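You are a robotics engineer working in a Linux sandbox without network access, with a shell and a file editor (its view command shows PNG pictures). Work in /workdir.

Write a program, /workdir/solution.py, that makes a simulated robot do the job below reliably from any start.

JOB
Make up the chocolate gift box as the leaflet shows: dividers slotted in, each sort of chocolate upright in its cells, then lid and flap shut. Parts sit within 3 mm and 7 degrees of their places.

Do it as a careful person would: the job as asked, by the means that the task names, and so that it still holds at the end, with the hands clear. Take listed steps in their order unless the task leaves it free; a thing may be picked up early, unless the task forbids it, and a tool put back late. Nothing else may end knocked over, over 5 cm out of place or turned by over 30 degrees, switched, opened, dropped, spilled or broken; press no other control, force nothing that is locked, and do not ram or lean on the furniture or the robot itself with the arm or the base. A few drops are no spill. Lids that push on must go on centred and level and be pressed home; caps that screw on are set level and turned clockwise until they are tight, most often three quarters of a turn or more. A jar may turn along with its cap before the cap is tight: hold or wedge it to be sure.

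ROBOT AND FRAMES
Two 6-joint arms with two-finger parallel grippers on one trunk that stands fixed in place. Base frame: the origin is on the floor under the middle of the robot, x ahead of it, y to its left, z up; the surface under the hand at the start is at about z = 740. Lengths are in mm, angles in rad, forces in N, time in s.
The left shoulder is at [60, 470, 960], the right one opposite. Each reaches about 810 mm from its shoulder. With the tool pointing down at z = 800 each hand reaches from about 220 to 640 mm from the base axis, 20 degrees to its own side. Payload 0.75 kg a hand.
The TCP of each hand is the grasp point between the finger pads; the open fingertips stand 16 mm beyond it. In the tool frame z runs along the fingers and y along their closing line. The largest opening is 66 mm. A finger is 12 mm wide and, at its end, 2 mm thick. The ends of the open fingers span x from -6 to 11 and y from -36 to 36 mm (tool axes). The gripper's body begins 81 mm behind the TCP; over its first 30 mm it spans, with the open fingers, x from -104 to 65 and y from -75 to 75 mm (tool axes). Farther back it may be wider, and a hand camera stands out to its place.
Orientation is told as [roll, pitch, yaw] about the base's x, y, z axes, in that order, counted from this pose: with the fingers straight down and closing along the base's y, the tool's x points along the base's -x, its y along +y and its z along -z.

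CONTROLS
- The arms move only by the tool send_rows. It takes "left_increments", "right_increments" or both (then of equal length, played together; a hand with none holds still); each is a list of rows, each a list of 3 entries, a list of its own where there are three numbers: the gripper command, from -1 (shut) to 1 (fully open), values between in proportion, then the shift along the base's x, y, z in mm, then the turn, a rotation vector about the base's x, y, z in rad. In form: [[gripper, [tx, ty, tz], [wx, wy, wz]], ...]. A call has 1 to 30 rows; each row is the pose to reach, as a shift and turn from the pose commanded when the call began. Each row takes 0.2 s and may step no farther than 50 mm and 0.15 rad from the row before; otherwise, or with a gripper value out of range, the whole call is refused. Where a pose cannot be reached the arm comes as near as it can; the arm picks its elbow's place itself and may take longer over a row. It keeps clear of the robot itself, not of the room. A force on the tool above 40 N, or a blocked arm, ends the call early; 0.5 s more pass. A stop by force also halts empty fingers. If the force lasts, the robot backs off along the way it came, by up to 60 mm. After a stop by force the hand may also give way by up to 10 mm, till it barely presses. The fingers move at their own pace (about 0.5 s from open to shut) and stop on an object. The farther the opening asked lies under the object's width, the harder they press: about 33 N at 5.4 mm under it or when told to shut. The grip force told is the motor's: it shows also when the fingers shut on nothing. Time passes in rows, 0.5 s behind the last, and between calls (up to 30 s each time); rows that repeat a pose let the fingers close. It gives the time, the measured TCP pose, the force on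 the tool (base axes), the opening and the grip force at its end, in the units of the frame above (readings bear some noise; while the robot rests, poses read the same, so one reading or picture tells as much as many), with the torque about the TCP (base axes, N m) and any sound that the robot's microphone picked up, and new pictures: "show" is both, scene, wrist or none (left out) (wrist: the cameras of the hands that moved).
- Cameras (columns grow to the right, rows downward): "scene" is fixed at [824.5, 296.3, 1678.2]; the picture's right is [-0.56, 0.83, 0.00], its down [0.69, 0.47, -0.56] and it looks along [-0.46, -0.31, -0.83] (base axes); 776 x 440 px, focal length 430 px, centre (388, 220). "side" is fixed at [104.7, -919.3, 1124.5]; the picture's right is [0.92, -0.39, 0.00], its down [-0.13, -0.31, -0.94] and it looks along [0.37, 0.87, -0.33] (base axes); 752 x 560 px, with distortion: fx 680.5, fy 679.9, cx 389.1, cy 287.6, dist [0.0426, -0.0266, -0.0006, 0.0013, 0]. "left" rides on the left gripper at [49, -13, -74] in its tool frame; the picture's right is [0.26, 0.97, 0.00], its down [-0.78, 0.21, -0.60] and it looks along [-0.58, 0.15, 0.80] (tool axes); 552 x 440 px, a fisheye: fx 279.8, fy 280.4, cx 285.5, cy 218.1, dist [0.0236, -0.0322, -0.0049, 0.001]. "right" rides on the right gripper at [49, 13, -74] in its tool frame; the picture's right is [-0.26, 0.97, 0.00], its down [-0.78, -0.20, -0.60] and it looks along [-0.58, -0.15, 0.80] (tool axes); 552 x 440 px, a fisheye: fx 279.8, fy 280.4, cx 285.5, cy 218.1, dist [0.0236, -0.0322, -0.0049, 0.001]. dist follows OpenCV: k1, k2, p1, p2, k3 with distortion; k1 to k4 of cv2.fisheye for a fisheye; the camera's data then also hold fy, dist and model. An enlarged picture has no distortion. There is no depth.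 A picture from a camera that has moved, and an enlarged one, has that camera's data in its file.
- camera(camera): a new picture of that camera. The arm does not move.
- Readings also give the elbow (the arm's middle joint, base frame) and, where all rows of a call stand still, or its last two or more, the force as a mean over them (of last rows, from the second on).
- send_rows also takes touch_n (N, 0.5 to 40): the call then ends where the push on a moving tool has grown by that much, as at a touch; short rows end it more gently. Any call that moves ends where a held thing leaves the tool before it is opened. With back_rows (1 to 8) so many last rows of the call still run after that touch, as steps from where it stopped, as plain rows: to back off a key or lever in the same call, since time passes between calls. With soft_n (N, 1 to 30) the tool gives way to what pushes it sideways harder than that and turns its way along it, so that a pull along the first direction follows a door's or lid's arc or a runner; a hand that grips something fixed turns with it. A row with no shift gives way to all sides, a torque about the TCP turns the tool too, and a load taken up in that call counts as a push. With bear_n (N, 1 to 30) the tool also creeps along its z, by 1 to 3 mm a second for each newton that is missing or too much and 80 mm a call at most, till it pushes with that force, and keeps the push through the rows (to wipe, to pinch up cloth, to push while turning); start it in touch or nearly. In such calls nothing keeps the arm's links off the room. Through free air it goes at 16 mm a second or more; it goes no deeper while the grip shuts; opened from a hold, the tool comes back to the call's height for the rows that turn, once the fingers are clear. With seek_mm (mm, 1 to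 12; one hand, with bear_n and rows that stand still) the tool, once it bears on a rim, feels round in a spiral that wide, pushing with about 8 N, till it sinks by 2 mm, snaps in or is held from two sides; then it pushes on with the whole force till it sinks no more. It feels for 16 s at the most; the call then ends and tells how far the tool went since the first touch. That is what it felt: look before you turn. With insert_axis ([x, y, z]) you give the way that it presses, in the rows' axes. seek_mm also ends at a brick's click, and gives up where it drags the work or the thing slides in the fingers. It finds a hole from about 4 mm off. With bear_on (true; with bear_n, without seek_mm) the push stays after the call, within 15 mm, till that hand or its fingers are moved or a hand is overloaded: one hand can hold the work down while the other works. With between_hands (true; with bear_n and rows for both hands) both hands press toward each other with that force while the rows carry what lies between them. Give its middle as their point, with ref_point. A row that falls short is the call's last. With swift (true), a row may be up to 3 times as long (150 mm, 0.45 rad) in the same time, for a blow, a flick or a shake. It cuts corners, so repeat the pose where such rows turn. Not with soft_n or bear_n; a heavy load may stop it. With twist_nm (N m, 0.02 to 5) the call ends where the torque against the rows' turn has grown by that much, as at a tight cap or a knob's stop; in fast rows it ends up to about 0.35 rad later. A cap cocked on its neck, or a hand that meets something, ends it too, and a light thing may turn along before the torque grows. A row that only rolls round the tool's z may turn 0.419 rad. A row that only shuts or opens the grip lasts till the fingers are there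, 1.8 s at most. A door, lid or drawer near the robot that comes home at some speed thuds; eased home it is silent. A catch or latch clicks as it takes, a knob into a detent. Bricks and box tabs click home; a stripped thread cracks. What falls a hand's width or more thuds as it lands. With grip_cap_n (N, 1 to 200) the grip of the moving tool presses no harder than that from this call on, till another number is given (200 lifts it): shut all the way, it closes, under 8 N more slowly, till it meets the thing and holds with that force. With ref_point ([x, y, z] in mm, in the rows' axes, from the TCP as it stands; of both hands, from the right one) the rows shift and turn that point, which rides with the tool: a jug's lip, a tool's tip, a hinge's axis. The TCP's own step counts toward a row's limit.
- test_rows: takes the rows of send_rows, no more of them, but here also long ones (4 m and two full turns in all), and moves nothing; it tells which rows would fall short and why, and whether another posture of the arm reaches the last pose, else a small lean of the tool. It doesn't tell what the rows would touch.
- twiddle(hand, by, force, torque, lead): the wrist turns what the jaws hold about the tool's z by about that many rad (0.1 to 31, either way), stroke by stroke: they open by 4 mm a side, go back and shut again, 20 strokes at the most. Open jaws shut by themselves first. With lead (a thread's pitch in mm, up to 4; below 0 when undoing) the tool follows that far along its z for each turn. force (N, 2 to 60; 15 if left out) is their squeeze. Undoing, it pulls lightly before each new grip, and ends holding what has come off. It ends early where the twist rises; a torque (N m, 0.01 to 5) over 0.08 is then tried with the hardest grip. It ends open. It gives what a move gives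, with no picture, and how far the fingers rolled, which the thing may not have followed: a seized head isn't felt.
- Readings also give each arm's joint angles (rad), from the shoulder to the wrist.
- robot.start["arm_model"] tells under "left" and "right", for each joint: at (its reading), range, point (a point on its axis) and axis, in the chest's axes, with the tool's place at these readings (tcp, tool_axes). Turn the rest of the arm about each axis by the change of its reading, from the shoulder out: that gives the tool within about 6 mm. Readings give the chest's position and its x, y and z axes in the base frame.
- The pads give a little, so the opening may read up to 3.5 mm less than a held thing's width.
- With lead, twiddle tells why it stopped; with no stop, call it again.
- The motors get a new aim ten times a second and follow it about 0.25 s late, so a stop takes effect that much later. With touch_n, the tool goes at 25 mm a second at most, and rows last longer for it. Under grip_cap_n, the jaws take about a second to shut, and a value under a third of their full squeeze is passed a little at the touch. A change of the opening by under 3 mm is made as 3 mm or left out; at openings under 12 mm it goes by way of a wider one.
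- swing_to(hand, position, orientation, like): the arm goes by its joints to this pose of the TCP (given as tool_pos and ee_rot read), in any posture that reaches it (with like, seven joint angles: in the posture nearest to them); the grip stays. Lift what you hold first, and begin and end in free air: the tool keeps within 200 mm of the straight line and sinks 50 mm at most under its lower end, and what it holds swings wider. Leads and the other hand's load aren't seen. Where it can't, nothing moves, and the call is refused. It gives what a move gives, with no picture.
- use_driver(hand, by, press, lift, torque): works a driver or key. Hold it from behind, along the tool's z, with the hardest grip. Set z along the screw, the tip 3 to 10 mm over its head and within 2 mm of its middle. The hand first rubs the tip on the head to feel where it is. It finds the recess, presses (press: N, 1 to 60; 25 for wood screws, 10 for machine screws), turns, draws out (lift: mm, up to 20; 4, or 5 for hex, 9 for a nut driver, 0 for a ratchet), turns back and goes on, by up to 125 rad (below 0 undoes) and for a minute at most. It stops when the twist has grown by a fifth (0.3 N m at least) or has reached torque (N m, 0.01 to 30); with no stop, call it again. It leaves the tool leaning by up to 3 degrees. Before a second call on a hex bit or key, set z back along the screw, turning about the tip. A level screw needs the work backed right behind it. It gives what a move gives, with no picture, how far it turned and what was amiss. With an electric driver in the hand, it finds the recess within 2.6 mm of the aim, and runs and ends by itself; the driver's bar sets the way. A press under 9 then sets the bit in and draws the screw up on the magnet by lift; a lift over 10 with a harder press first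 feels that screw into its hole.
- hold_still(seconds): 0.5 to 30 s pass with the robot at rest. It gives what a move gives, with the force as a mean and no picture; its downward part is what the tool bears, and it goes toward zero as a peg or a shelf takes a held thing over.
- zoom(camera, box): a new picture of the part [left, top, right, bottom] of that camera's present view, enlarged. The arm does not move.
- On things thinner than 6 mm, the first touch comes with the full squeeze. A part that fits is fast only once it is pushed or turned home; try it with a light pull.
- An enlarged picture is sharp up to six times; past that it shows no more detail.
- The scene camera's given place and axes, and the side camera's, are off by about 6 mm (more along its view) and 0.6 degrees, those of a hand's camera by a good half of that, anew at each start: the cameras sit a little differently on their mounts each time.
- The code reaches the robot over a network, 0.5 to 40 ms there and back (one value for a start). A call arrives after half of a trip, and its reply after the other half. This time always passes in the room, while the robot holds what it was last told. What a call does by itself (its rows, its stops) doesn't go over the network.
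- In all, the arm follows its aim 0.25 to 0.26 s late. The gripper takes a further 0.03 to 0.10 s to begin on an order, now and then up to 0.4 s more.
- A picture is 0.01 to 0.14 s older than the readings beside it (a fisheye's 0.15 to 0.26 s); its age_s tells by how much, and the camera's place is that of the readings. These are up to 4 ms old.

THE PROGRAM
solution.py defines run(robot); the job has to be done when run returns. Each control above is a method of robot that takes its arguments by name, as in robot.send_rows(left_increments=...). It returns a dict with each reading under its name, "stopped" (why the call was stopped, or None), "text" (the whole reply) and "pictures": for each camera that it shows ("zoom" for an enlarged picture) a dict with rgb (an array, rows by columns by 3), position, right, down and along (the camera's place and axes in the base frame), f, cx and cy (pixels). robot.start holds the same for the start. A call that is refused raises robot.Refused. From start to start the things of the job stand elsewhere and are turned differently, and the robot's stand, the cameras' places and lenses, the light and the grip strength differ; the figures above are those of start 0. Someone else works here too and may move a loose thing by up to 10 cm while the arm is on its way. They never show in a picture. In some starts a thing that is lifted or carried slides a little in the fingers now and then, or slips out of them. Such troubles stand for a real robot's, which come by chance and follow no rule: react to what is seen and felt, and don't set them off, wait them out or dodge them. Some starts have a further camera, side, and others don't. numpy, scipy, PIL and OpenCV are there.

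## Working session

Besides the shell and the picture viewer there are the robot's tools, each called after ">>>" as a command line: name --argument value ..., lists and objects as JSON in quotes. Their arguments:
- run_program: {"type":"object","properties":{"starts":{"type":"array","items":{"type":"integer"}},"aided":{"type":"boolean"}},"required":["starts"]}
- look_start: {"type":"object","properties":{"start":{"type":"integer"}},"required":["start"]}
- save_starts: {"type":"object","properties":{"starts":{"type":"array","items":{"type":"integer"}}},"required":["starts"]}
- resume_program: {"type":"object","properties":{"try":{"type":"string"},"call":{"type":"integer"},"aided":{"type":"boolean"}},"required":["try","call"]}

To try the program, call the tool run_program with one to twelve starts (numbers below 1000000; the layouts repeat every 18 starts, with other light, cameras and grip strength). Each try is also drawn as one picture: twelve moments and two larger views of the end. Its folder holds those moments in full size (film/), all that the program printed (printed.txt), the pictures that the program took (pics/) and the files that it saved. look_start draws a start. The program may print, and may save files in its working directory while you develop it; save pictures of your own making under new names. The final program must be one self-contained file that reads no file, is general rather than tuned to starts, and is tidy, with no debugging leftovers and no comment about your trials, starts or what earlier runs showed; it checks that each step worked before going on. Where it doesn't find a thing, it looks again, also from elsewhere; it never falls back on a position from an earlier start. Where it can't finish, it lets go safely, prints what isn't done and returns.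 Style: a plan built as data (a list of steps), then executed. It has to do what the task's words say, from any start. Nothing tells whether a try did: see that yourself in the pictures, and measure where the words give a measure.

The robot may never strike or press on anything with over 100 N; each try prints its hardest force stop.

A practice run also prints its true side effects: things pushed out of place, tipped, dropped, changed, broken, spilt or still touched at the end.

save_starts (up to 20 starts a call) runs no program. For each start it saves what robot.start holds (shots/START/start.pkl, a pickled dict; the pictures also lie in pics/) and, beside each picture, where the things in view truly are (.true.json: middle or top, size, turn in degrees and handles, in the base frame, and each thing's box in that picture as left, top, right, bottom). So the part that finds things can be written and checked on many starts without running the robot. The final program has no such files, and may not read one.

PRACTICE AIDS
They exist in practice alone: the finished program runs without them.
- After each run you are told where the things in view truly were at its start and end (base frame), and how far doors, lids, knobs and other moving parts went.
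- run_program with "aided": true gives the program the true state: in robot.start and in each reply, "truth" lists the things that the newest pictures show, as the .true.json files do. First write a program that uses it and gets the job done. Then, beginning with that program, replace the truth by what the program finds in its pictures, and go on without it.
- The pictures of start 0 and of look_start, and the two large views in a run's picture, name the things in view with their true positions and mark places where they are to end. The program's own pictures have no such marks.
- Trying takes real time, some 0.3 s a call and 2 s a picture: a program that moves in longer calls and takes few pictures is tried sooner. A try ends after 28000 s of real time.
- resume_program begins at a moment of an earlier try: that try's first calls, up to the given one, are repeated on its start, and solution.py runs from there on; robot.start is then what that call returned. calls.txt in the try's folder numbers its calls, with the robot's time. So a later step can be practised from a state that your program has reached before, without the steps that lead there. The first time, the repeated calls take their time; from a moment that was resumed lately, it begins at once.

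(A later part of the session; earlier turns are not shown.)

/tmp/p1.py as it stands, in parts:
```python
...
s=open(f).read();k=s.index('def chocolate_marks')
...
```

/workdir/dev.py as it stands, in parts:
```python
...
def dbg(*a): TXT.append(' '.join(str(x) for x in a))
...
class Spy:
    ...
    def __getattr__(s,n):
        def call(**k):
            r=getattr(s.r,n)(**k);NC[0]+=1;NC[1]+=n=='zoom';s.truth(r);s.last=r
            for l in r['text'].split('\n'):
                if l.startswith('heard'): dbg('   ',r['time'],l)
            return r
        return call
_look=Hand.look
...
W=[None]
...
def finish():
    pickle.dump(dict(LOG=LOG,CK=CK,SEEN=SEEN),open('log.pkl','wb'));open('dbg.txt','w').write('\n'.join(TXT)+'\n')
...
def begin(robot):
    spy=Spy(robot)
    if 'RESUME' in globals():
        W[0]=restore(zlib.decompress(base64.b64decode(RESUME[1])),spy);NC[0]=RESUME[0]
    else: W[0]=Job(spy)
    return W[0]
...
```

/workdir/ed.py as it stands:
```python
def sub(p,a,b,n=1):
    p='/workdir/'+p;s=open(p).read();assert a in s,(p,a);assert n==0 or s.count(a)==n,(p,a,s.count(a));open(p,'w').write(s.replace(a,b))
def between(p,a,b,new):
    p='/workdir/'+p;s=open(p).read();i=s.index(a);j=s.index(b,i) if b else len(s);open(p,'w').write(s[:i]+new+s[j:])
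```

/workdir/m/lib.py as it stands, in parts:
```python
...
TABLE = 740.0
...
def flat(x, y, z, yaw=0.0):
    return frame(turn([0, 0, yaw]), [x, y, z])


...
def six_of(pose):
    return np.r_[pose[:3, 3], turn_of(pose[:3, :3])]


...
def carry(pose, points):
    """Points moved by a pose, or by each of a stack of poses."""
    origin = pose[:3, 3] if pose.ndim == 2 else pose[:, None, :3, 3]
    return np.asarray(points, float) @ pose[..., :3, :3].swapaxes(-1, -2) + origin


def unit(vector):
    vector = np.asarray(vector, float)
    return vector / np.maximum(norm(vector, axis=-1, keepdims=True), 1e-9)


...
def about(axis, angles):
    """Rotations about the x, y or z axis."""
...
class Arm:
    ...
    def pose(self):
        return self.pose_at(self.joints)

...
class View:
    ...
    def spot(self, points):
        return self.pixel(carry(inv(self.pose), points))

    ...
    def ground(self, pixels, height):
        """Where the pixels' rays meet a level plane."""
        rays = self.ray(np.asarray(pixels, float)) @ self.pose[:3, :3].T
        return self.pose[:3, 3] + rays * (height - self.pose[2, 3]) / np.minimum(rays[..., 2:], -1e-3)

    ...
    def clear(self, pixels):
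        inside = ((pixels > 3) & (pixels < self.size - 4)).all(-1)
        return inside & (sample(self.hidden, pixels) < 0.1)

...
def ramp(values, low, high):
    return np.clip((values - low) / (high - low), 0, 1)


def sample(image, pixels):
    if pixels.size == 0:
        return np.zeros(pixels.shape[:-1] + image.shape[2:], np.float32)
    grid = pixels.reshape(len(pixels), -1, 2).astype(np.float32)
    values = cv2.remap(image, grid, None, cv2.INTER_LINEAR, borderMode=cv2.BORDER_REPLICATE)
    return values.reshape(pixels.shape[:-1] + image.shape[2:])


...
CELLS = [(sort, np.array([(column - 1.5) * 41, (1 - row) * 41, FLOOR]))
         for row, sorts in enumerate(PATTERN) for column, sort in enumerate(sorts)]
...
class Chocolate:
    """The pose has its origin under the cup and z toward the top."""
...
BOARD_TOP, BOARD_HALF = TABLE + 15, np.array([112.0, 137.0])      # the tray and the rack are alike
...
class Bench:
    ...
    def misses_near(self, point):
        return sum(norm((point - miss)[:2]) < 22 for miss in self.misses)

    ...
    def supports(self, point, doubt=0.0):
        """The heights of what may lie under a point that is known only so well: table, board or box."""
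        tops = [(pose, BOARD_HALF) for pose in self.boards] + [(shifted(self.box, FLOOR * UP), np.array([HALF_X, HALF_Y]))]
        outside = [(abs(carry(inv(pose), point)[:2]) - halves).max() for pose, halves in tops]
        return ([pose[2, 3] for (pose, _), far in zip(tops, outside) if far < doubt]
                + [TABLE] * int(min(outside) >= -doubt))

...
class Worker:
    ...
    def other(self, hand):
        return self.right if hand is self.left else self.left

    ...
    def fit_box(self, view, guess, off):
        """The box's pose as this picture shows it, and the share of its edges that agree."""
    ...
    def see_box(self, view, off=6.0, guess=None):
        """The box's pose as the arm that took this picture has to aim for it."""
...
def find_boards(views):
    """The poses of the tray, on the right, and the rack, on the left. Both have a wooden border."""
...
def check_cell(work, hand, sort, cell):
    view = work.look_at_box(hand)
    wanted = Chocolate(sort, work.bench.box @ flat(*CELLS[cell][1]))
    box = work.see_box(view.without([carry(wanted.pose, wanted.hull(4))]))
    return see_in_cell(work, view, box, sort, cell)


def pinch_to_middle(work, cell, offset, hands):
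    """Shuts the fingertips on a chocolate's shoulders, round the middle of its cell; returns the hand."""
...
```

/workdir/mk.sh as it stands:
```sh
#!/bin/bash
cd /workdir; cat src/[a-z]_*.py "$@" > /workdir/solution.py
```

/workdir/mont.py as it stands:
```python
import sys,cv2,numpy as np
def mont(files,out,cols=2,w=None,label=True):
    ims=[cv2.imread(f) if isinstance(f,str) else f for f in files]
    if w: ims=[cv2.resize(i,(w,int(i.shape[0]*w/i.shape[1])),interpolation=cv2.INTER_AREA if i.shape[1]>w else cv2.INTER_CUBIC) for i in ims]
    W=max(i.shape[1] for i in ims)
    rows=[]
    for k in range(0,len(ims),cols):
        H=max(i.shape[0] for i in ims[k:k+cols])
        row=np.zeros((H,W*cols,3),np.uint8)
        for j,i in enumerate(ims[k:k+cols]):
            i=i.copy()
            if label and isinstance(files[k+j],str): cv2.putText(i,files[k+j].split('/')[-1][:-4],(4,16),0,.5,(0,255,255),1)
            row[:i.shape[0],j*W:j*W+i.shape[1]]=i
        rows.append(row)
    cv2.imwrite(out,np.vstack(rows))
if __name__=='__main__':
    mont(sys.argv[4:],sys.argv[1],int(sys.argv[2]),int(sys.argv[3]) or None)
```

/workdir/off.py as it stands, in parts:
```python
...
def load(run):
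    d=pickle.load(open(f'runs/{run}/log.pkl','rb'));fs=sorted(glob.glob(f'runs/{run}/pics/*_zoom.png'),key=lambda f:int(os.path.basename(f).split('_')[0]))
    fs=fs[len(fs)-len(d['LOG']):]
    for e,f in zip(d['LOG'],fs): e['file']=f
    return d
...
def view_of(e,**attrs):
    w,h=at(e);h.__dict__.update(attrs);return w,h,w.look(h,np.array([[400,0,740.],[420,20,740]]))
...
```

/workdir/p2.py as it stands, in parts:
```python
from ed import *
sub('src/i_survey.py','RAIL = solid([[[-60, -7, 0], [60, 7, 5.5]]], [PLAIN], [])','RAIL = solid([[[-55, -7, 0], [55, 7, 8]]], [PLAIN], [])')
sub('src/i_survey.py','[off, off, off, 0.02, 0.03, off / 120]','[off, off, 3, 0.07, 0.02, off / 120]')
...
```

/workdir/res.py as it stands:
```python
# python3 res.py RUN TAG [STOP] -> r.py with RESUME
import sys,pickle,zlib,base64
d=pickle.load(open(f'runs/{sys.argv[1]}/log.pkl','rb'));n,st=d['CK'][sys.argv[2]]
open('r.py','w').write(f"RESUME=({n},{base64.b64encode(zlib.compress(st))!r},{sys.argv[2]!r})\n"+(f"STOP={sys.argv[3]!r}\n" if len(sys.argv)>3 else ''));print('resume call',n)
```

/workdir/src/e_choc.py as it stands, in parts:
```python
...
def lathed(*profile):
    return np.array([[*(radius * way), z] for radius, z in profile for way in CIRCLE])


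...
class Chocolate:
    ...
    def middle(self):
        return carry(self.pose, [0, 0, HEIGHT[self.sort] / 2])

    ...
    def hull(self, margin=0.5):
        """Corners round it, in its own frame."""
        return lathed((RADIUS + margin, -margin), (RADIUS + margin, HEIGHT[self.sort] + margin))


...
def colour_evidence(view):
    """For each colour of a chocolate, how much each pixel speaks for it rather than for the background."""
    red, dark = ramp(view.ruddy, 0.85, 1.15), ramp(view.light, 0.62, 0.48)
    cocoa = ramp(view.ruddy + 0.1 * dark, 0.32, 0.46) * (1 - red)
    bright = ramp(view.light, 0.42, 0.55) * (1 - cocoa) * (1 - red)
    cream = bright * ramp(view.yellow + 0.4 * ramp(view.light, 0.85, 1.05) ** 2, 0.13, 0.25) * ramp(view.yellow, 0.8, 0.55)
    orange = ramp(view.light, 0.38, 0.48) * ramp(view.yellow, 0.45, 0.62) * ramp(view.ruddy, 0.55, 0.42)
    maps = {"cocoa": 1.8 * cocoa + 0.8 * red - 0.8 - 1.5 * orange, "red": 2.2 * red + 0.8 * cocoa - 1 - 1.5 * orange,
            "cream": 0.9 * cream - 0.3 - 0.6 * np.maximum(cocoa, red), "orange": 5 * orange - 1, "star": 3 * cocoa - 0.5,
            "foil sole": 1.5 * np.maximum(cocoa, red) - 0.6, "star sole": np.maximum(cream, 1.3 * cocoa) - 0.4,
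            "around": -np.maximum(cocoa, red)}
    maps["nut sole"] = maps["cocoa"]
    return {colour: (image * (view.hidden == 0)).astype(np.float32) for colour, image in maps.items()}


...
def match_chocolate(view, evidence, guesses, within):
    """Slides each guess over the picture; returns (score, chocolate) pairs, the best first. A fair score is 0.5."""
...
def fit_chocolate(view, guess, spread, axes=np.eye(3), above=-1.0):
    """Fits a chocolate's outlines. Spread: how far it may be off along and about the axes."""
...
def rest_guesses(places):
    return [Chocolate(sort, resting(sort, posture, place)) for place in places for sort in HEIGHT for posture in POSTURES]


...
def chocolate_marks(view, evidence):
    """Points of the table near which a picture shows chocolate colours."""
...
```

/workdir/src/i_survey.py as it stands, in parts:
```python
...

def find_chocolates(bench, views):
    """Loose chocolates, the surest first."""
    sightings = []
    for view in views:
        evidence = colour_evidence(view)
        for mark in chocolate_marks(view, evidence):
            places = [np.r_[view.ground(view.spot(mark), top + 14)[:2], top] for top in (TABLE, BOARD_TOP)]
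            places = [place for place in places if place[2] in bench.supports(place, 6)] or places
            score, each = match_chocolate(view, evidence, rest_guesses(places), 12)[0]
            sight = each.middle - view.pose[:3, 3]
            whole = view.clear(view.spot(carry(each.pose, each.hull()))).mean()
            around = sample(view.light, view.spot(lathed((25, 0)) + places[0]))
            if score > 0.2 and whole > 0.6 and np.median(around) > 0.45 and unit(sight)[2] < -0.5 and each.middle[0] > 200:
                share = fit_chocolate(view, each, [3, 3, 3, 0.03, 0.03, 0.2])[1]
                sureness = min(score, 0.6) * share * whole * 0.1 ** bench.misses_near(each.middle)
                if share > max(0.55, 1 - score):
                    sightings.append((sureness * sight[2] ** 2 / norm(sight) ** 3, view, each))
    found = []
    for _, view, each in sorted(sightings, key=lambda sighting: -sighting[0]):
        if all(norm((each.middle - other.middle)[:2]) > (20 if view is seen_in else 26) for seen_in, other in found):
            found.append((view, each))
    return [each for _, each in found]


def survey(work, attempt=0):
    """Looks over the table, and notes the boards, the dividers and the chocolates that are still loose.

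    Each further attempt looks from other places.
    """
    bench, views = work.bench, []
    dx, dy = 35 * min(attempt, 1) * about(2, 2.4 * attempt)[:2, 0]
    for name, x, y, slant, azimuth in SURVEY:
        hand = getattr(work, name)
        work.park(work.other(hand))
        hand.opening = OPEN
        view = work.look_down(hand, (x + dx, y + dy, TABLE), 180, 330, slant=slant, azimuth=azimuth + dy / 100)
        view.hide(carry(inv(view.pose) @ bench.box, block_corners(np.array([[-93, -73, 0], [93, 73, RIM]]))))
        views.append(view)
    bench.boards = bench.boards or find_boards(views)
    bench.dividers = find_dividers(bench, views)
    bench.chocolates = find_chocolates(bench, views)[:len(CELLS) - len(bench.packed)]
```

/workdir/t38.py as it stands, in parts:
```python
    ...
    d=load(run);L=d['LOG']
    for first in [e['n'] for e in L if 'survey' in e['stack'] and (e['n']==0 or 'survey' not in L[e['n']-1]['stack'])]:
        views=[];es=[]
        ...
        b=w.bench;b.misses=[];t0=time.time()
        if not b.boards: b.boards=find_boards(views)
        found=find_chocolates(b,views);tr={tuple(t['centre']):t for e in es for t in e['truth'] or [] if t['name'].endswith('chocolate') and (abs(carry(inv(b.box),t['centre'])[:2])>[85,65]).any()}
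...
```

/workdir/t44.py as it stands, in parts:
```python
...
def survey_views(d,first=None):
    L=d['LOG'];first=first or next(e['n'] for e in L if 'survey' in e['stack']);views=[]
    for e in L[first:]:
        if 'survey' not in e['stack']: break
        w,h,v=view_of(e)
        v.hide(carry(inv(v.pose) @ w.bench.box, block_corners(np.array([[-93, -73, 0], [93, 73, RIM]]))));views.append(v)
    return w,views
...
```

View /workdir/v/a.png

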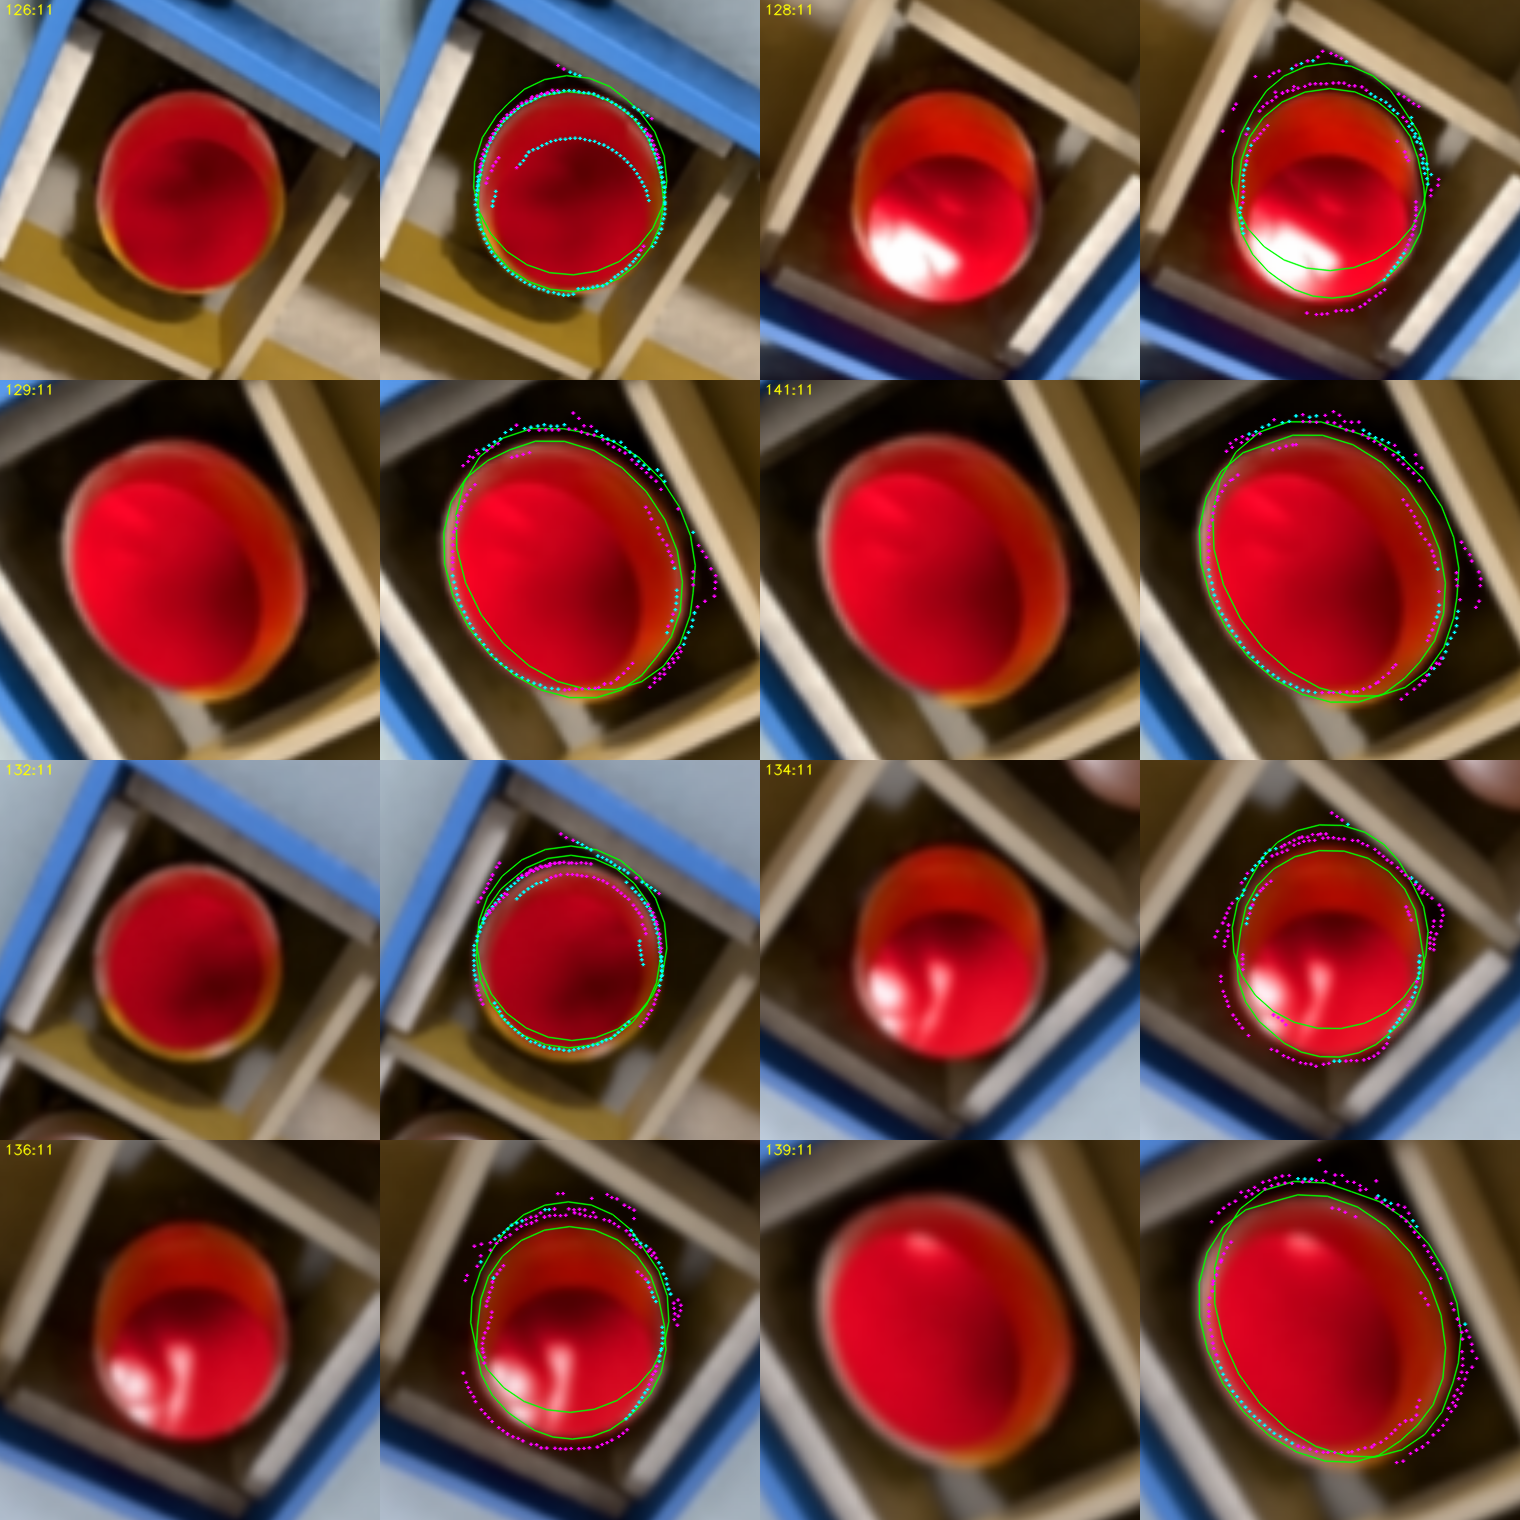

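```bash
cd /workdir; sed -n 250,272p runs/033_start43/dbg.txt | cut -c1-200; sed -n '/^48[4-9]\|^49[0-7]/p' runs/033_start43/calls.txt | cut -c1-260; python3 - <<'E'
exec(open('off.py').read())
d=load('033_start43');L=d['LOG']
for n in (132,133,134):
    e=L[n];w,h,v=view_of(e);print(n,e['call'],e['hand'],'tool in box',(inv(w.bench.box)@h.pose).round(2)[:3].tolist(),h.width,[ (t['centre'],t['yaw']) for t in e['truth'] if 'box' in t['name']]);b0=w.bench.box;b=w.see_box(v);print(six_of(inv(b0)@b)*[1,1,1,57,57,57],w.fit_box(v,b,3)[1],b0[:2,3])
E
```

```text
   hold [-2.   0.  -2.6] [ 0.2 12. ] 0.9 1
   hold [-0.  -0.  -0.2] [12.  12.4] 0.9 1
      settle right 1 [0.9 0.3 2.1] call 478
      settle right 1 [0.7 0.7 3.8] call 480
   cell [ 0.7 -0.3  8.6 -0.1 -0.1 -0.2] 26.0 yaw 135
      grip right 29.6 29.2 0.0 [367.9 -46.3 779.1] call 481
   placed 11 foil [ 3.  -3.7] 0.73 1.01 [('foil', [365.0, -54.0, 757.0], 0)]
      settle right 1 [0.6 1.1 4.5] call 488
      settle right 4 [0.2 0.2 4.7] call 492
      grip right 24.0 26.2 5.5 [370.9 -52.  780.8] call 493
      grip right 29.8 30.0 0.1 [369.9 -52.8 781.2] call 494
   placed 11 foil [3.9 0.8] 1.0 0.95 [('foil', [363.0, -55.0, 757.0], 0)]
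      settle right 2 [0.6 0.3 6.6] call 501
      settle right 3 [0.3 0.4 3.6] call 504
      grip right 24.0 26.4 3.4 [364.9 -57.4 781.1] call 505
      grip right 30.0 30.4 0.0 [364.8 -57.5 781.2] call 506
   placed 11 foil [ 1.3 -2.3] 0.97 0.87 [('foil', [359.0, -57.0, 757.0], 0)]
      settle right 4 [0.7 0.1 1.2] call 515
      settle right 5 [0.5 0.2 6.7] call 520
      grip right 24.0 26.2 5.6 [365.3 -52.9 780.5] call 521
      grip right 29.8 30.2 0.0 [365.3 -53.  780.9] call 522
   placed 11 foil [-0.5 -1.8] 0.92 1.04 [('foil', [358.0, -56.0, 757.0], 0)]
== choc10 call 525 pic 139 t 980.0 real 976 cpu 53
484 913.4 s zoom
485 918.8 s send_rows
486 920.5 s send_rows
487 920.6 s zoom
488 922.8 s send_rows
489 924.1 s send_rows
490 925.5 s send_rows
491 926.8 s send_rows
492 928.2 s send_rows
493 930.1 s send_rows
494 931.9 s send_rows
495 933.6 s send_rows
496 935.6 s send_rows
497 935.6 s zoom
132 484 right tool in box [[0.69, -0.71, 0.15, 58.14], [-0.69, -0.7, -0.17, -40.43], [0.22, 0.01, -0.97, 81.5]] 50.0 [([331.0, 14.0, 757.0], -30.0)]
[ 0.1  0.4 -0.  -0.  -0.1 -0.1] 0.9247648902821317 [336.2  16.8]
133 487 right tool in box [[-0.86, 0.49, 0.13, 56.2], [0.49, 0.87, -0.07, -39.24], [-0.14, 0.0, -0.99, 74.93]] 32.0 [([331.0, 14.0, 757.0], -30.0)]
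[ 5.3 -4.4  1.2  0.1 -0.   0.1] 0.9415584415584416 [336.5  17.1]
134 497 right tool in box [[-0.85, 0.51, 0.12, 58.05], [0.5, 0.86, -0.08, -41.27], [-0.15, -0.01, -0.99, 84.37]] 50.2 [([320.0, 8.0, 757.0], -24.0)]
[ -6.5 -11.3   1.2   0.4  -0.4   5.7] 0.9642857142857143 [338.9  10.6]
```

```bash
cd /workdir; python3 - <<'E'
from ed import *
sub('res.py',"n,st=d['CK'][sys.argv[2]]","n,st=d['CK'][sys.argv[2]][:2] if sys.argv[2] in d['CK'] else (lambda e:(e['call'],e['state']))(d['LOG'][int(sys.argv[2])])")
sub('dev.py',"                if l.startswith('heard'): dbg('   ',r['time'],l)\n","""                if l.startswith('heard'): dbg('   ',r['time'],l)
            if globals().get('TRACE') and n=='send_rows': dbg('  T',NC[0],trace(s.r.camera(camera='scene')['truth'],r,k))
""")
open('dev.py','a').write('''
def trace(T,r,k):
    b=[t for t in T if 'box' in t['name']];name='left' if 'left_increments' in k else 'right';h=getattr(W[0],name)
    if not b: return 'no box'
    b=b[0];R=about(2,np.radians(b['yaw']))[:2,:2];o={}
    for t in T:
        if t['name'].endswith('chocolate') and t['centre'][2]<775:
            p=(np.array(t['centre'][:2])-b['centre'][:2])@R
            if (abs(p)<[85,65]).all(): q=np.round(p/41-[.5,0]);o[int((1-q[1])*4+q[0]+2)]=(p-(q+[.5,0])*41).round().astype(int).tolist()
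    return f"{b['centre']} {b['yaw']} {b['tilt']} tool {np.array(r[name+'_tool_pos'])} w{r[name+'_width']} f{np.array(r[name+'_wrist_force'])} "+' '.join(f'{k}:{v[0]},{v[1]}' for k,v in sorted(o.items()))
''')
E
cat > e14.py <<'E'
Job=Worker;TRACE=1
def run(robot):
    w=begin(robot)
    try:
        w.bench.packed[11]=Chocolate('foil',flat(*CELLS[11][1]+[3,-3.7,0]))
        pinch_to_middle(w,11,np.array([3,-3.7]),[w.right,w.left]);check_cell(w,w.right,'foil',11)
    finally: finish();print('\n'.join(TXT))
E
python3 res.py 033_start43 132; ./mk.sh dev.py e14.py r.py
```

```text
resume call 484
```

>>> resume_program --try "033_start43" --call 484 --aided true

```text
start 43: the program ran to its end; ended at 936 s after 24 calls; force stops 0; side effects: none; picture: runs/034_start43/film.png
truly, at the start (base frame, mm): chocolate gift box middle [411.0, 27.0, 757.0], turned -92.0 degrees; long divider middle [539.0, 335.0, 766.0], turned -66.0 degrees; long divider middle [501.0, 318.0, 766.0], turned -66.0 degrees; short divider middle [463.0, 301.0, 766.0], turned -66.0 degrees; short divider middle [424.0, 284.0, 766.0], turned -66.0 degrees; short divider middle [386.0, 267.0, 766.0], turned -66.0 degrees; foiled chocolate middle [531.0, -444.0, 754.0], turned 176.0 degrees; star chocolate middle [366.0, -371.0, 767.0], turned 128.0 degrees; nut chocolate middle [355.0, -286.0, 767.0], turned -92.0 degrees; star chocolate middle [488.0, -63.0, 752.0], turned -157.0 degrees; nut chocolate middle [559.0, -180.0, 767.0], turned 143.0 degrees; foiled chocolate middle [314.0, -336.0, 753.0], turned 82.0 degrees; foiled chocolate middle [596.0, -358.0, 753.0], turned -90.0 degrees; nut chocolate middle [520.0, -357.0, 767.0], turned 107.0 degrees; star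 chocolate middle [458.0, -298.0, 767.0], turned -93.0 degrees; nut chocolate middle [413.0, -217.0, 767.0], turned -102.0 degrees
truly, at the end (base frame, mm): chocolate gift box middle [330.0, 14.0, 757.0], turned -30.0 degrees; long divider middle [320.0, -4.0, 755.0], turned -30.0 degrees; long divider middle [340.0, 31.0, 755.0], turned -30.0 degrees; short divider middle [295.0, 34.0, 755.0], turned -120.0 degrees; short divider middle [365.0, -7.0, 755.0], turned -120.0 degrees; short divider middle [330.0, 14.0, 755.0], turned -120.0 degrees; foiled chocolate middle [364.0, -55.0, 757.0], turned -144.0 degrees; star chocolate middle [366.0, -371.0, 767.0], turned 128.0 degrees; nut chocolate middle [277.0, 44.0, 756.0], turned -92.0 degrees; star chocolate middle [488.0, -63.0, 752.0], turned -157.0 degrees; nut chocolate middle [383.0, -16.0, 756.0], turned 98.0 degrees; foiled chocolate middle [313.0, 24.0, 757.0], turned -53.0 degrees; foiled chocolate middle [348.0, 4.0, 757.0], turned 4.0 degrees; nut chocolate middle [291.0, -12.0, 756.0], turned 92.0 degrees; star chocolate middle [333.0, 59.0, 756.0], turned -3.0 degrees; nut chocolate middle [368.0, 38.0, 756.0], turned -42.0 degrees
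  T 485 [331.0, 14.0, 757.0] -30.0 0 tool [362.2 -52.1 815.5] w32.0 f[ 4.4 10.  -3.1] 1:-1,0 2:0,0 4:1,-1 5:1,0 6:0,1 7:0,2 9:1,-1 11:2,-1
  T 486 [331.0, 14.0, 757.0] -30.0 0 tool [362.  -51.6 815. ] w32.0 f[ 6.  10.4 -2.3] 1:-1,0 2:0,0 4:1,-1 5:1,0 6:0,1 7:0,2 9:1,-1 11:2,-1
  T 488 [331.0, 14.0, 757.0] -30.0 0 tool [367.4 -60.1 790.9] w32.0 f[1.6 1.7 2.4] 1:-1,0 2:0,0 4:1,-1 5:1,0 6:0,1 7:0,2 9:1,-1 11:2,-1
      settle right 1 [0.5 1.1 3.5] call 488
  T 489 [331.0, 14.0, 757.0] -30.0 0 tool [369.3 -61.1 781.3] w32.0 f[1.3 2.6 3.7] 1:0,0 2:0,0 4:1,-1 5:1,0 6:0,1 7:0,2 9:1,-1 11:2,-2
  T 490 [331.0, 14.0, 757.0] -30.0 0 tool [368.5 -61.4 780.7] w31.6 f[-6.  -8.9  2.5] 1:-1,0 2:-1,-1 4:1,-1 5:1,0 6:0,0 7:-1,1 9:0,-1 11:2,-2
  T 491 [331.0, 14.0, 757.0] -30.0 0 tool [368.4 -61.4 780.6] w31.6 f[ 8.  10.5 -1.9] 1:-1,0 2:-1,-1 4:1,-1 5:1,0 6:0,0 7:-1,1 9:0,-1 11:2,-2
  T 492 [331.0, 14.0, 757.0] -30.0 0 tool [368.1 -61.2 780.7] w31.6 f[-2.6 -6.4  3.1] 1:-1,0 2:-1,-1 4:1,-1 5:1,0 6:0,0 7:-1,1 9:0,-1 11:2,-2
      settle right 4 [0.7 0.2 0.7] call 492
  T 493 [331.0, 14.0, 757.0] -30.0 0 tool [367.  -61.7 780.9] w26.2 f[-2.9 -4.3  0.2] 1:-1,0 2:-1,-1 4:1,-1 5:1,0 6:0,0 7:-1,1 9:0,-1 11:2,-2
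      grip right 24.0 26.2 6.0 [370.1 -54.6 781. ] call 493
  T 494 [330.0, 14.0, 757.0] -30.0 0 tool [366.9 -61.8 781.2] w30.2 f[-0.1 -0.8 -0.3] 1:0,0 2:0,0 4:1,-1 5:1,0 6:0,0 7:-1,1 9:1,-1 11:3,-1
      grip right 29.8 30.2 0.1 [370.  -54.7 781.3] call 494
  T 495 [330.0, 14.0, 757.0] -30.0 0 tool [365.4 -62.  791.5] w30.2 f[ 0.2 -0.3 -4.4] 1:1,-1 2:0,-1 4:1,-1 5:1,0 6:0,0 7:-1,1 9:0,-1 11:2,-2
  T 496 [330.0, 14.0, 757.0] -30.0 0 tool [364.7 -62.6 825.5] w50.2 f[-0.6 -0.2 -4.7] 1:1,-1 2:0,-1 4:1,-1 5:1,0 6:0,0 7:-1,1 9:0,-1 11:2,-2
   placed 11 foil [ 3.3 -1.7] 1.0 0.91 [('foil', [364.0, -55.0, 757.0], 0)]
```

```bash
cd /workdir; sed -n 193,211p runs/033_start37/dbg.txt | cut -c1-200; cat > t53.py <<'E'
# box movements between consecutive pictures during packing
import sys,pickle,numpy as np
for run in sys.argv[1:]:
    d=pickle.load(open(f'runs/{run}/log.pkl','rb'));last=None;out=[]
    for e in d['LOG']:
        b=[t for t in e['truth'] or [] if 'box' in t['name']]
        if not b: continue
        p=np.r_[b[0]['centre'][:2],b[0]['yaw']]
        if last is not None and 'pack_chocolate' in e['stack']+last[1]['stack']+['pack_chocolate']*('settle_cell' in e['stack']) and (abs(p-last[0])>[1.5,1.5,1.5]).any(): out.append(f"{e['n']}{e['stack'][2][:5]}/{e['stack'][3][:4]}{(p-last[0]).astype(int).tolist()}")
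        last=p,e
    print(run,' '.join(out))
E
python3 t53.py 033_start37 033_start40 033_start43 033_start44 033_start46 033_start47 032_start0 032_start5 032_start12 032_start17
```

```text
   placed 5 foil [-0.2  0.1] 0.82 1.04 [('foil', [315.0, 42.0, 757.0], 0), ('foil', [353.0, 26.0, 757.0], 0)]
   placed 6 foil [ 0.1 -0.1] 0.98 1.02 [('foil', [353.0, 26.0, 757.0], 0)]
   see foil [ 297.  -341.7  753.6] [0. 0. 1.] 14.353166019879154 1.8 ('right', np.float64(0.0), 44)
      settle right 1 [0.5 0.8 6.4] call 412
      settle right 4 [0.9 1.  6.4] call 416
      grip right 0.0 26.1 6.2 [ 298.5 -340.7  788.3] call 417
   hold [ 1.5 -0.   0.2] [ 0.  -0.2] 1.0 1
   hold [ 0.1 -0.   0.1] [-0.2 -0.6] 0.97 1
      settle right 3 [ 3.   5.2 10.2] call 425
      settle right 2 [0.1 0.9 1.8] call 428
   cell [-0.1 -0.1  5.9 -0.1  0.   0. ] 26.1 yaw 135
      grip right 29.7 30.0 0.1 [381.  -32.5 783.4] call 429
   placed 11 foil [-2.4 -2. ] 0.97 1.06 [('foil', [371.0, -32.0, 757.0], 0)]
      settle right 4 [0.4 0.1 3.1] call 439
      settle right 1 [0.4 0.5 1.8] call 440
      grip right 24.0 26.1 6.7 [382.1 -40.5 782.6] call 441
      grip right 29.7 30.0 0.1 [382.5 -40.5 782.7] call 442
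   placed 11 foil [-0.6 -6. ] 0.43 0.65 [('foil', [373.0, -31.0, 757.0], 0)]
!! Trouble("the foil chocolate doesn't stand in its cell") ['pack_chocolate', 'settle_cell'] call 445 pic 129
033_start37 126check/pack[-3, -5, 1]
033_start40 108check/pack[1, -2, 0]
033_start43 134check/sett[-11, -6, 6] 186check/pack[-2, -2, -1] 190check/sett[1, 2, -1] 192check/sett[0, 3, -1] 200check/sett[3, 1, 0] 222check/sett[2, 0, 0] 244check/sett[-1, 6, 2] 248check/sett[4, 1, 0]
033_start44 
033_start46 158check/pack[-3, -1, 0] 175check/pack[-1, -2, 0] 184check/pack[1, -2, 0]
033_start47 
032_start0 114check/pack[3, 2, 0] 130check/pack[-3, 2, 0] 162check/pack[-1, 3, 0] 168check/pack[-1, -3, -1]
032_start5 106check/sett[-2, 2, -1] 112check/pack[2, -2, 0]
032_start12 155check/pack[-1, -4, 0]
032_start17 144check/pack[-4, -2, 0] 154look_/take[1, -2, -1]
```

```bash
cd /workdir; sed -i 's/if not b.boards: b.boards=find_boards(views)/b.boards=B=find_boards(views) if first<15 else B/' t38.py; (python3 t38.py 033_start37 033_start40 033_start43 > /tmp/a.txt &  python3 t38.py 033_start44 033_start46 033_start47 > /tmp/b.txt; wait); cat /tmp/a.txt /tmp/b.txt | cut -c1-330; cat t40.py t46.py
```

```text
033_start37 11 11 / 12 7s missed [] 
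033_start37 112 5 / 6 4s missed [] 
033_start37 130 5 / 6 4s missed [] 
033_start37 142 4 / 6 3s missed [] 
033_start37 162 2 / 4 2s missed [] 
033_start37 177 3 / 4 3s missed [] 
033_start37 192 3 / 4 3s missed [] 
033_start37 211 2 / 3 2s missed [] 
033_start37 230 1 / 1 1s missed [] 
033_start40 11 13 / 12 9s missed [] [(7, 'foil', array([ 576., -378.,  754.])), (9, 'star', array([ 602., -132.,  768.])), (11, 'nut', array([636., -77., 752.]))]
033_start40 111 8 / 8 5s missed [('nut ', [618.0, -92.0, 767.0], 0), ('foil', [614.0, -243.0, 768.0], 0)] 
033_start40 156 1 / 1 2s missed [('nut ', [618.0, -92.0, 767.0], 0)] 
033_start40 169 2 / 1 1s missed [] [(1, 'nut', array([658., -73., 754.]))]
033_start40 181 1 / 1 2s missed [] 
033_start40 193 1 / 1 1s missed [] 
033_start43 11 10 / 12 7s missed [('star', [366.0, -371.0, 767.0], 0), ('star', [488.0, -63.0, 752.0], 180), ('nut ', [559.0, -180.0, 767.0], 0)] 
033_start43 140 1 / 2 2s missed [('star', [366.0, -371.0, 767.0], 0)] 
033_start43 160 0 / 1 1s missed [('star', [366.0, -371.0, 767.0], 0)] 
033_start43 172 1 / 1 2s missed [] 
033_start43 204 0 / 0 1s missed [] 
033_start43 228 0 / 0 2s missed [] 
033_start43 252 0 / 0 1s missed [] 
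033_start44 11 12 / 12 10s missed [('nut ', [558.0, -77.0, 767.0], 0), ('nut ', [548.0, -148.0, 767.0], 0)] 
033_start44 131 3 / 2 2s missed [] [(2, 'star', array([389., -36., 768.]))]
033_start44 150 2 / 1 2s missed [] [(1, 'star', array([389., -36., 768.]))]
033_start44 163 2 / 1 2s missed [] [(1, 'star', array([384., -36., 768.]))]
033_start44 176 2 / 1 2s missed [] [(1, 'star', array([398., -38., 768.]))]
033_start44 189 2 / 1 1s missed [] [(1, 'star', array([385., -39., 768.]))]
033_start46 11 12 / 12 8s missed [] 
033_start46 42 12 / 12 8s missed [] 
033_start46 88 12 / 12 8s missed [] 
033_start47 11 11 / 12 8s missed [('foil', [559.0, -308.0, 768.0], 0)] 
033_start47 26 12 / 12 8s missed [('foil', [559.0, -308.0, 768.0], 0)] 
033_start47 88 12 / 12 7s missed [('foil', [559.0, -308.0, 768.0], 0)] 
# crops of a true chocolate in all survey views: python3 t40.py RUN first x y z ...
import sys
exec(open('off.py').read())
ims=[]
for arg in sys.argv[1:]:
    run,first,x,y,z=arg.split(':');d=load(run);L=d['LOG'];p=np.array([x,y,z],float)
    for e in L[int(first):]:
        if 'survey' not in e['stack']: break
        w,h,v=view_of(e)
        if v.clear(v.spot(p)[None])[0] and carry(inv(v.pose),p)[2]>50:
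            r=30*v.focal/norm(p-v.pose[:3,3]);ev=colour_evidence(v)
            ims.append(label(crop(bgr(v),v.spot(p),r,200),f'{run[4:]} {e["n"]}'))
            ims.append(crop(np.dstack([((v.ruddy+.2)*300).clip(0,255),((v.yellow+.2)*300).clip(0,255),(ev['cocoa']+.8)*140]).clip(0,255).astype(np.uint8),v.spot(p),r,200))
grid(ims,8)
import sys
exec(open('off.py').read())
run,first,x,y,z=sys.argv[1].split(':');d=load(run);L=d['LOG'];p=np.array([x,y,z],float)
for e in L[int(first):]:
    if 'survey' not in e['stack']: break
    w,h,view=view_of(e);bench=w.bench
    if not bench.boards: bench.boards=restore(d['CK']['survey'][1]).bench.boards
    evidence=colour_evidence(view)
    for mark in chocolate_marks(view, evidence):
        if norm((mark-p)[:2])>35: continue
        places = [np.r_[view.ground(view.spot(mark), top + 14)[:2], top] for top in bench.supports(mark, 6)]
        score, each = match_chocolate(view, evidence, rest_guesses(places), 12)[0]
        sight = each.middle - view.pose[:3, 3]
        whole = view.clear(view.spot(carry(each.pose, each.hull()))).mean()
        around = sample(view.light, view.spot(lathed((25, 0)) + places[0]))
        print(e['n'],mark,each.sort,each.middle,each.axis,'score %.2f whole %.2f around %.2f sight %.2f share %.2f'%(score,whole,np.median(around),unit(sight)[2],fit_chocolate(view, each, [3, 3, 3, 0.03, 0.03, 0.2])[1]))
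```

```bash
cd /workdir; cat > p3.py <<'E'
from ed import *
between('src/i_survey.py','def find_chocolates(','def survey(','''def find_chocolates(bench, views):
    """Loose chocolates, the surest first. The other views tell whether one near a board's edge is on it or behind it."""
    def plain_in(view, each):
        sight = each.middle - view.pose[:3, 3]
        return unit(sight)[2] < -0.4 and view.clear(view.spot(carry(each.pose, each.hull()))).mean() > 0.6

    evidence, sightings, found = {view: colour_evidence(view) for view in views}, [], []
    for view in views:
        for mark, top in product(chocolate_marks(view, evidence[view]), (TABLE, BOARD_TOP)):
            place = np.r_[view.ground(view.spot(mark), top + 14)[:2], top]
            if top not in bench.supports(place, 14) or np.median(sample(view.light, view.spot(lathed((25, 0)) + place))) < 0.45:
                continue
            score, each = match_chocolate(view, evidence[view], rest_guesses([place]), 12)[0]
            if score > 0.2 and plain_in(view, each) and each.middle[0] > 200 and top in bench.supports(each.middle, 9):
                share = fit_chocolate(view, each, [3, 3, 3, 0.03, 0.03, 0.2])[1]
                if share > max(0.55, 1 - score):
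                    scores = [match_chocolate(other, evidence[other], [each], 3)[0][0] for other in views if plain_in(other, each)]
                    sureness = share * np.clip(scores, -0.05, 0.9).sum() * 0.1 ** bench.misses_near(each.middle)
                    sightings.append((sureness, unit(each.middle - view.pose[:3, 3]), each))
    for _, sight, each in sorted(sightings, key=lambda sighting: -sighting[0]):
        gaps = [each.middle - other.middle for other in found]
        if all(norm(gap[:2]) > 23 and norm(np.cross(gap, sight)) > 14 for gap in gaps):
            found.append(each)
    return found


''')
sub('src/e_choc.py','''    cocoa = ramp(view.ruddy + 0.1 * dark, 0.32, 0.46) * (1 - red)
''','''    thin = cv2.morphologyEx(view.light, cv2.MORPH_BLACKHAT, np.ones((9, 9)))      # blur thins the colour of dark lines
    cocoa = ramp(view.ruddy + 0.1 * dark + THIN * thin, 0.32, 0.46) * (1 - red)
''')
sub('src/e_choc.py','SOLE = ','THIN = 0.5\nSOLE = ')
E
python3 p3.py; sed -i 's/    for first in \[/    exec(os.environ.get("X",""))\n    for first in [/' t38.py;  (python3 t38.py 033_start37 033_start40 033_start43 032_start0 032_start5 > /tmp/a.txt &  python3 t38.py 033_start44 033_start46 033_start47 032_start12 032_start17 > /tmp/b.txt; wait); cat /tmp/a.txt /tmp/b.txt | cut -c1-330
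```

```text
033_start37 11 11 / 12 13s missed [] 
033_start37 112 6 / 6 8s missed [] 
033_start37 130 5 / 6 8s missed [] 
033_start37 142 4 / 6 6s missed [] 
033_start37 162 3 / 4 6s missed [] 
033_start37 177 3 / 4 5s missed [] 
033_start37 192 3 / 4 4s missed [] 
033_start37 211 2 / 3 6s missed [] 
033_start37 230 1 / 1 4s missed [] 
033_start40 11 12 / 12 13s missed [] 
033_start40 111 8 / 8 9s missed [('nut ', [618.0, -92.0, 767.0], 0), ('foil', [614.0, -243.0, 768.0], 0)] 
033_start40 156 1 / 1 5s missed [('nut ', [618.0, -92.0, 767.0], 0)] 
033_start40 169 2 / 1 3s missed [] [(0, 'nut', array([659., -66., 754.]))]
033_start40 181 1 / 1 4s missed [] 
033_start40 193 1 / 1 3s missed [] 
033_start43 11 11 / 12 11s missed [('star', [488.0, -63.0, 752.0], 180)] 
033_start43 140 2 / 2 5s missed [] 
033_start43 160 1 / 1 4s missed [] 
033_start43 172 1 / 1 5s missed [] 
033_start43 204 0 / 0 3s missed [] 
033_start43 228 0 / 0 5s missed [] 
033_start43 252 0 / 0 3s missed [] 
032_start0 11 12 / 12 8s missed [] 
032_start0 170 0 / 1 4s missed [('star', [287.0, -111.0, 752.0], 180)] 
032_start0 179 1 / 1 5s missed [] 
032_start5 11 12 / 12 10s missed [] 
032_start5 124 5 / 4 6s missed [] [(2, 'star', array([ 595., -210.,  754.]))]
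032_start5 136 4 / 4 4s missed [] 
032_start5 145 4 / 4 4s missed [] 
033_start44 11 12 / 12 15s missed [] 
033_start44 131 2 / 2 6s missed [] 
033_start44 150 1 / 1 4s missed [] 
033_start44 163 1 / 1 4s missed [] 
033_start44 176 1 / 1 4s missed [] 
033_start44 189 1 / 1 4s missed [] 
033_start46 11 12 / 12 13s missed [] 
033_start46 42 12 / 12 12s missed [] 
033_start46 88 12 / 12 12s missed [] 
033_start47 11 11 / 12 15s missed [] 
033_start47 26 12 / 12 13s missed [] 
033_start47 88 12 / 12 13s missed [] 
032_start12 11 12 / 12 7s missed [] 
032_start17 11 12 / 12 8s missed [] 
032_start17 60 12 / 12 10s missed [] 
032_start17 69 12 / 12 7s missed [] 
032_start17 78 12 / 12 9s missed [] 
032_start17 87 12 / 12 7s missed [] 
032_start17 133 7 / 6 5s missed [('foil', [294.0, 479.0, 921.0], 1), ('foil', [293.0, 479.0, 921.0], 1), ('foil', [293.0, 480.0, 921.0], 1)] []
032_start17 155 4 / 3 4s missed [] []
032_start17 190 2 / 1 3s missed [] []
032_start17 213 2 / 1 3s missed [] []
032_start17 236 2 / 1 5s missed [] []
032_start17 259 2 / 1 2s missed [] []
```

```bash
cd /workdir; python3 - <<'E'
exec(open('t44.py').read().split("if __name__")[0])
d=load('033_start40');w0,v0=survey_views(d);B=find_boards(v0);print(TXT[-1])
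for first in (111,156,169):
    w,views=survey_views(d,first);w.bench.boards=B;w.bench.misses=[];print(first,[(c.sort,c.middle.round()) for c in find_chocolates(w.bench,views)]);print({(t['name'][:4],tuple(t['centre']),t['tilt']) for e in d['LOG'][first:first+11] for t in e['truth'] if t['name'].endswith('chocolate') and t['centre'][0]>500})
    find_boards(views);print(TXT[-1])
E
python3 t40.py 033_start40:111:603:-85:767 033_start40:169:659:-66:754
```

```text
   boards [(np.float64(0.6), array([ 511., -192.]), 0), (np.float64(0.69), array([483., 396.]), -15)]
111 [('foil', array([ 476., -300.,  768.])), ('nut', array([635., -75., 752.])), ('nut', array([ 544., -282.,  767.])), ('star', array([ 426., -309.,  768.])), ('star', array([ 607., -132.,  768.])), ('foil', array([ 572., -379.,  754.])), ('foil', array([ 630., -237.,  754.])), ('nut', array([ 354., -354.,  752.]))]
{('nut ', (543.0, -291.0, 767.0), 0), ('foil', (614.0, -243.0, 768.0), 0), ('nut ', (618.0, -92.0, 767.0), 0)}
   boards [(np.float64(0.68), array([ 509., -192.]), 0), (np.float64(0.64), array([481., 398.]), -15)]
156 [('nut', array([635., -75., 752.]))]
{('nut ', (618.0, -92.0, 767.0), 0)}
   boards [(np.float64(0.74), array([ 509., -192.]), 0), (np.float64(0.63), array([481., 398.]), -15)]
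169 [('nut', array([659., -66., 754.])), ('nut', array([685., -77., 752.]))]
{('nut ', (678.0, -89.0, 752.0), 180)}
   boards [(np.float64(0.64), array([ 513., -192.]), 0), (np.float64(0.8), array([475., 392.]), -15)]
```

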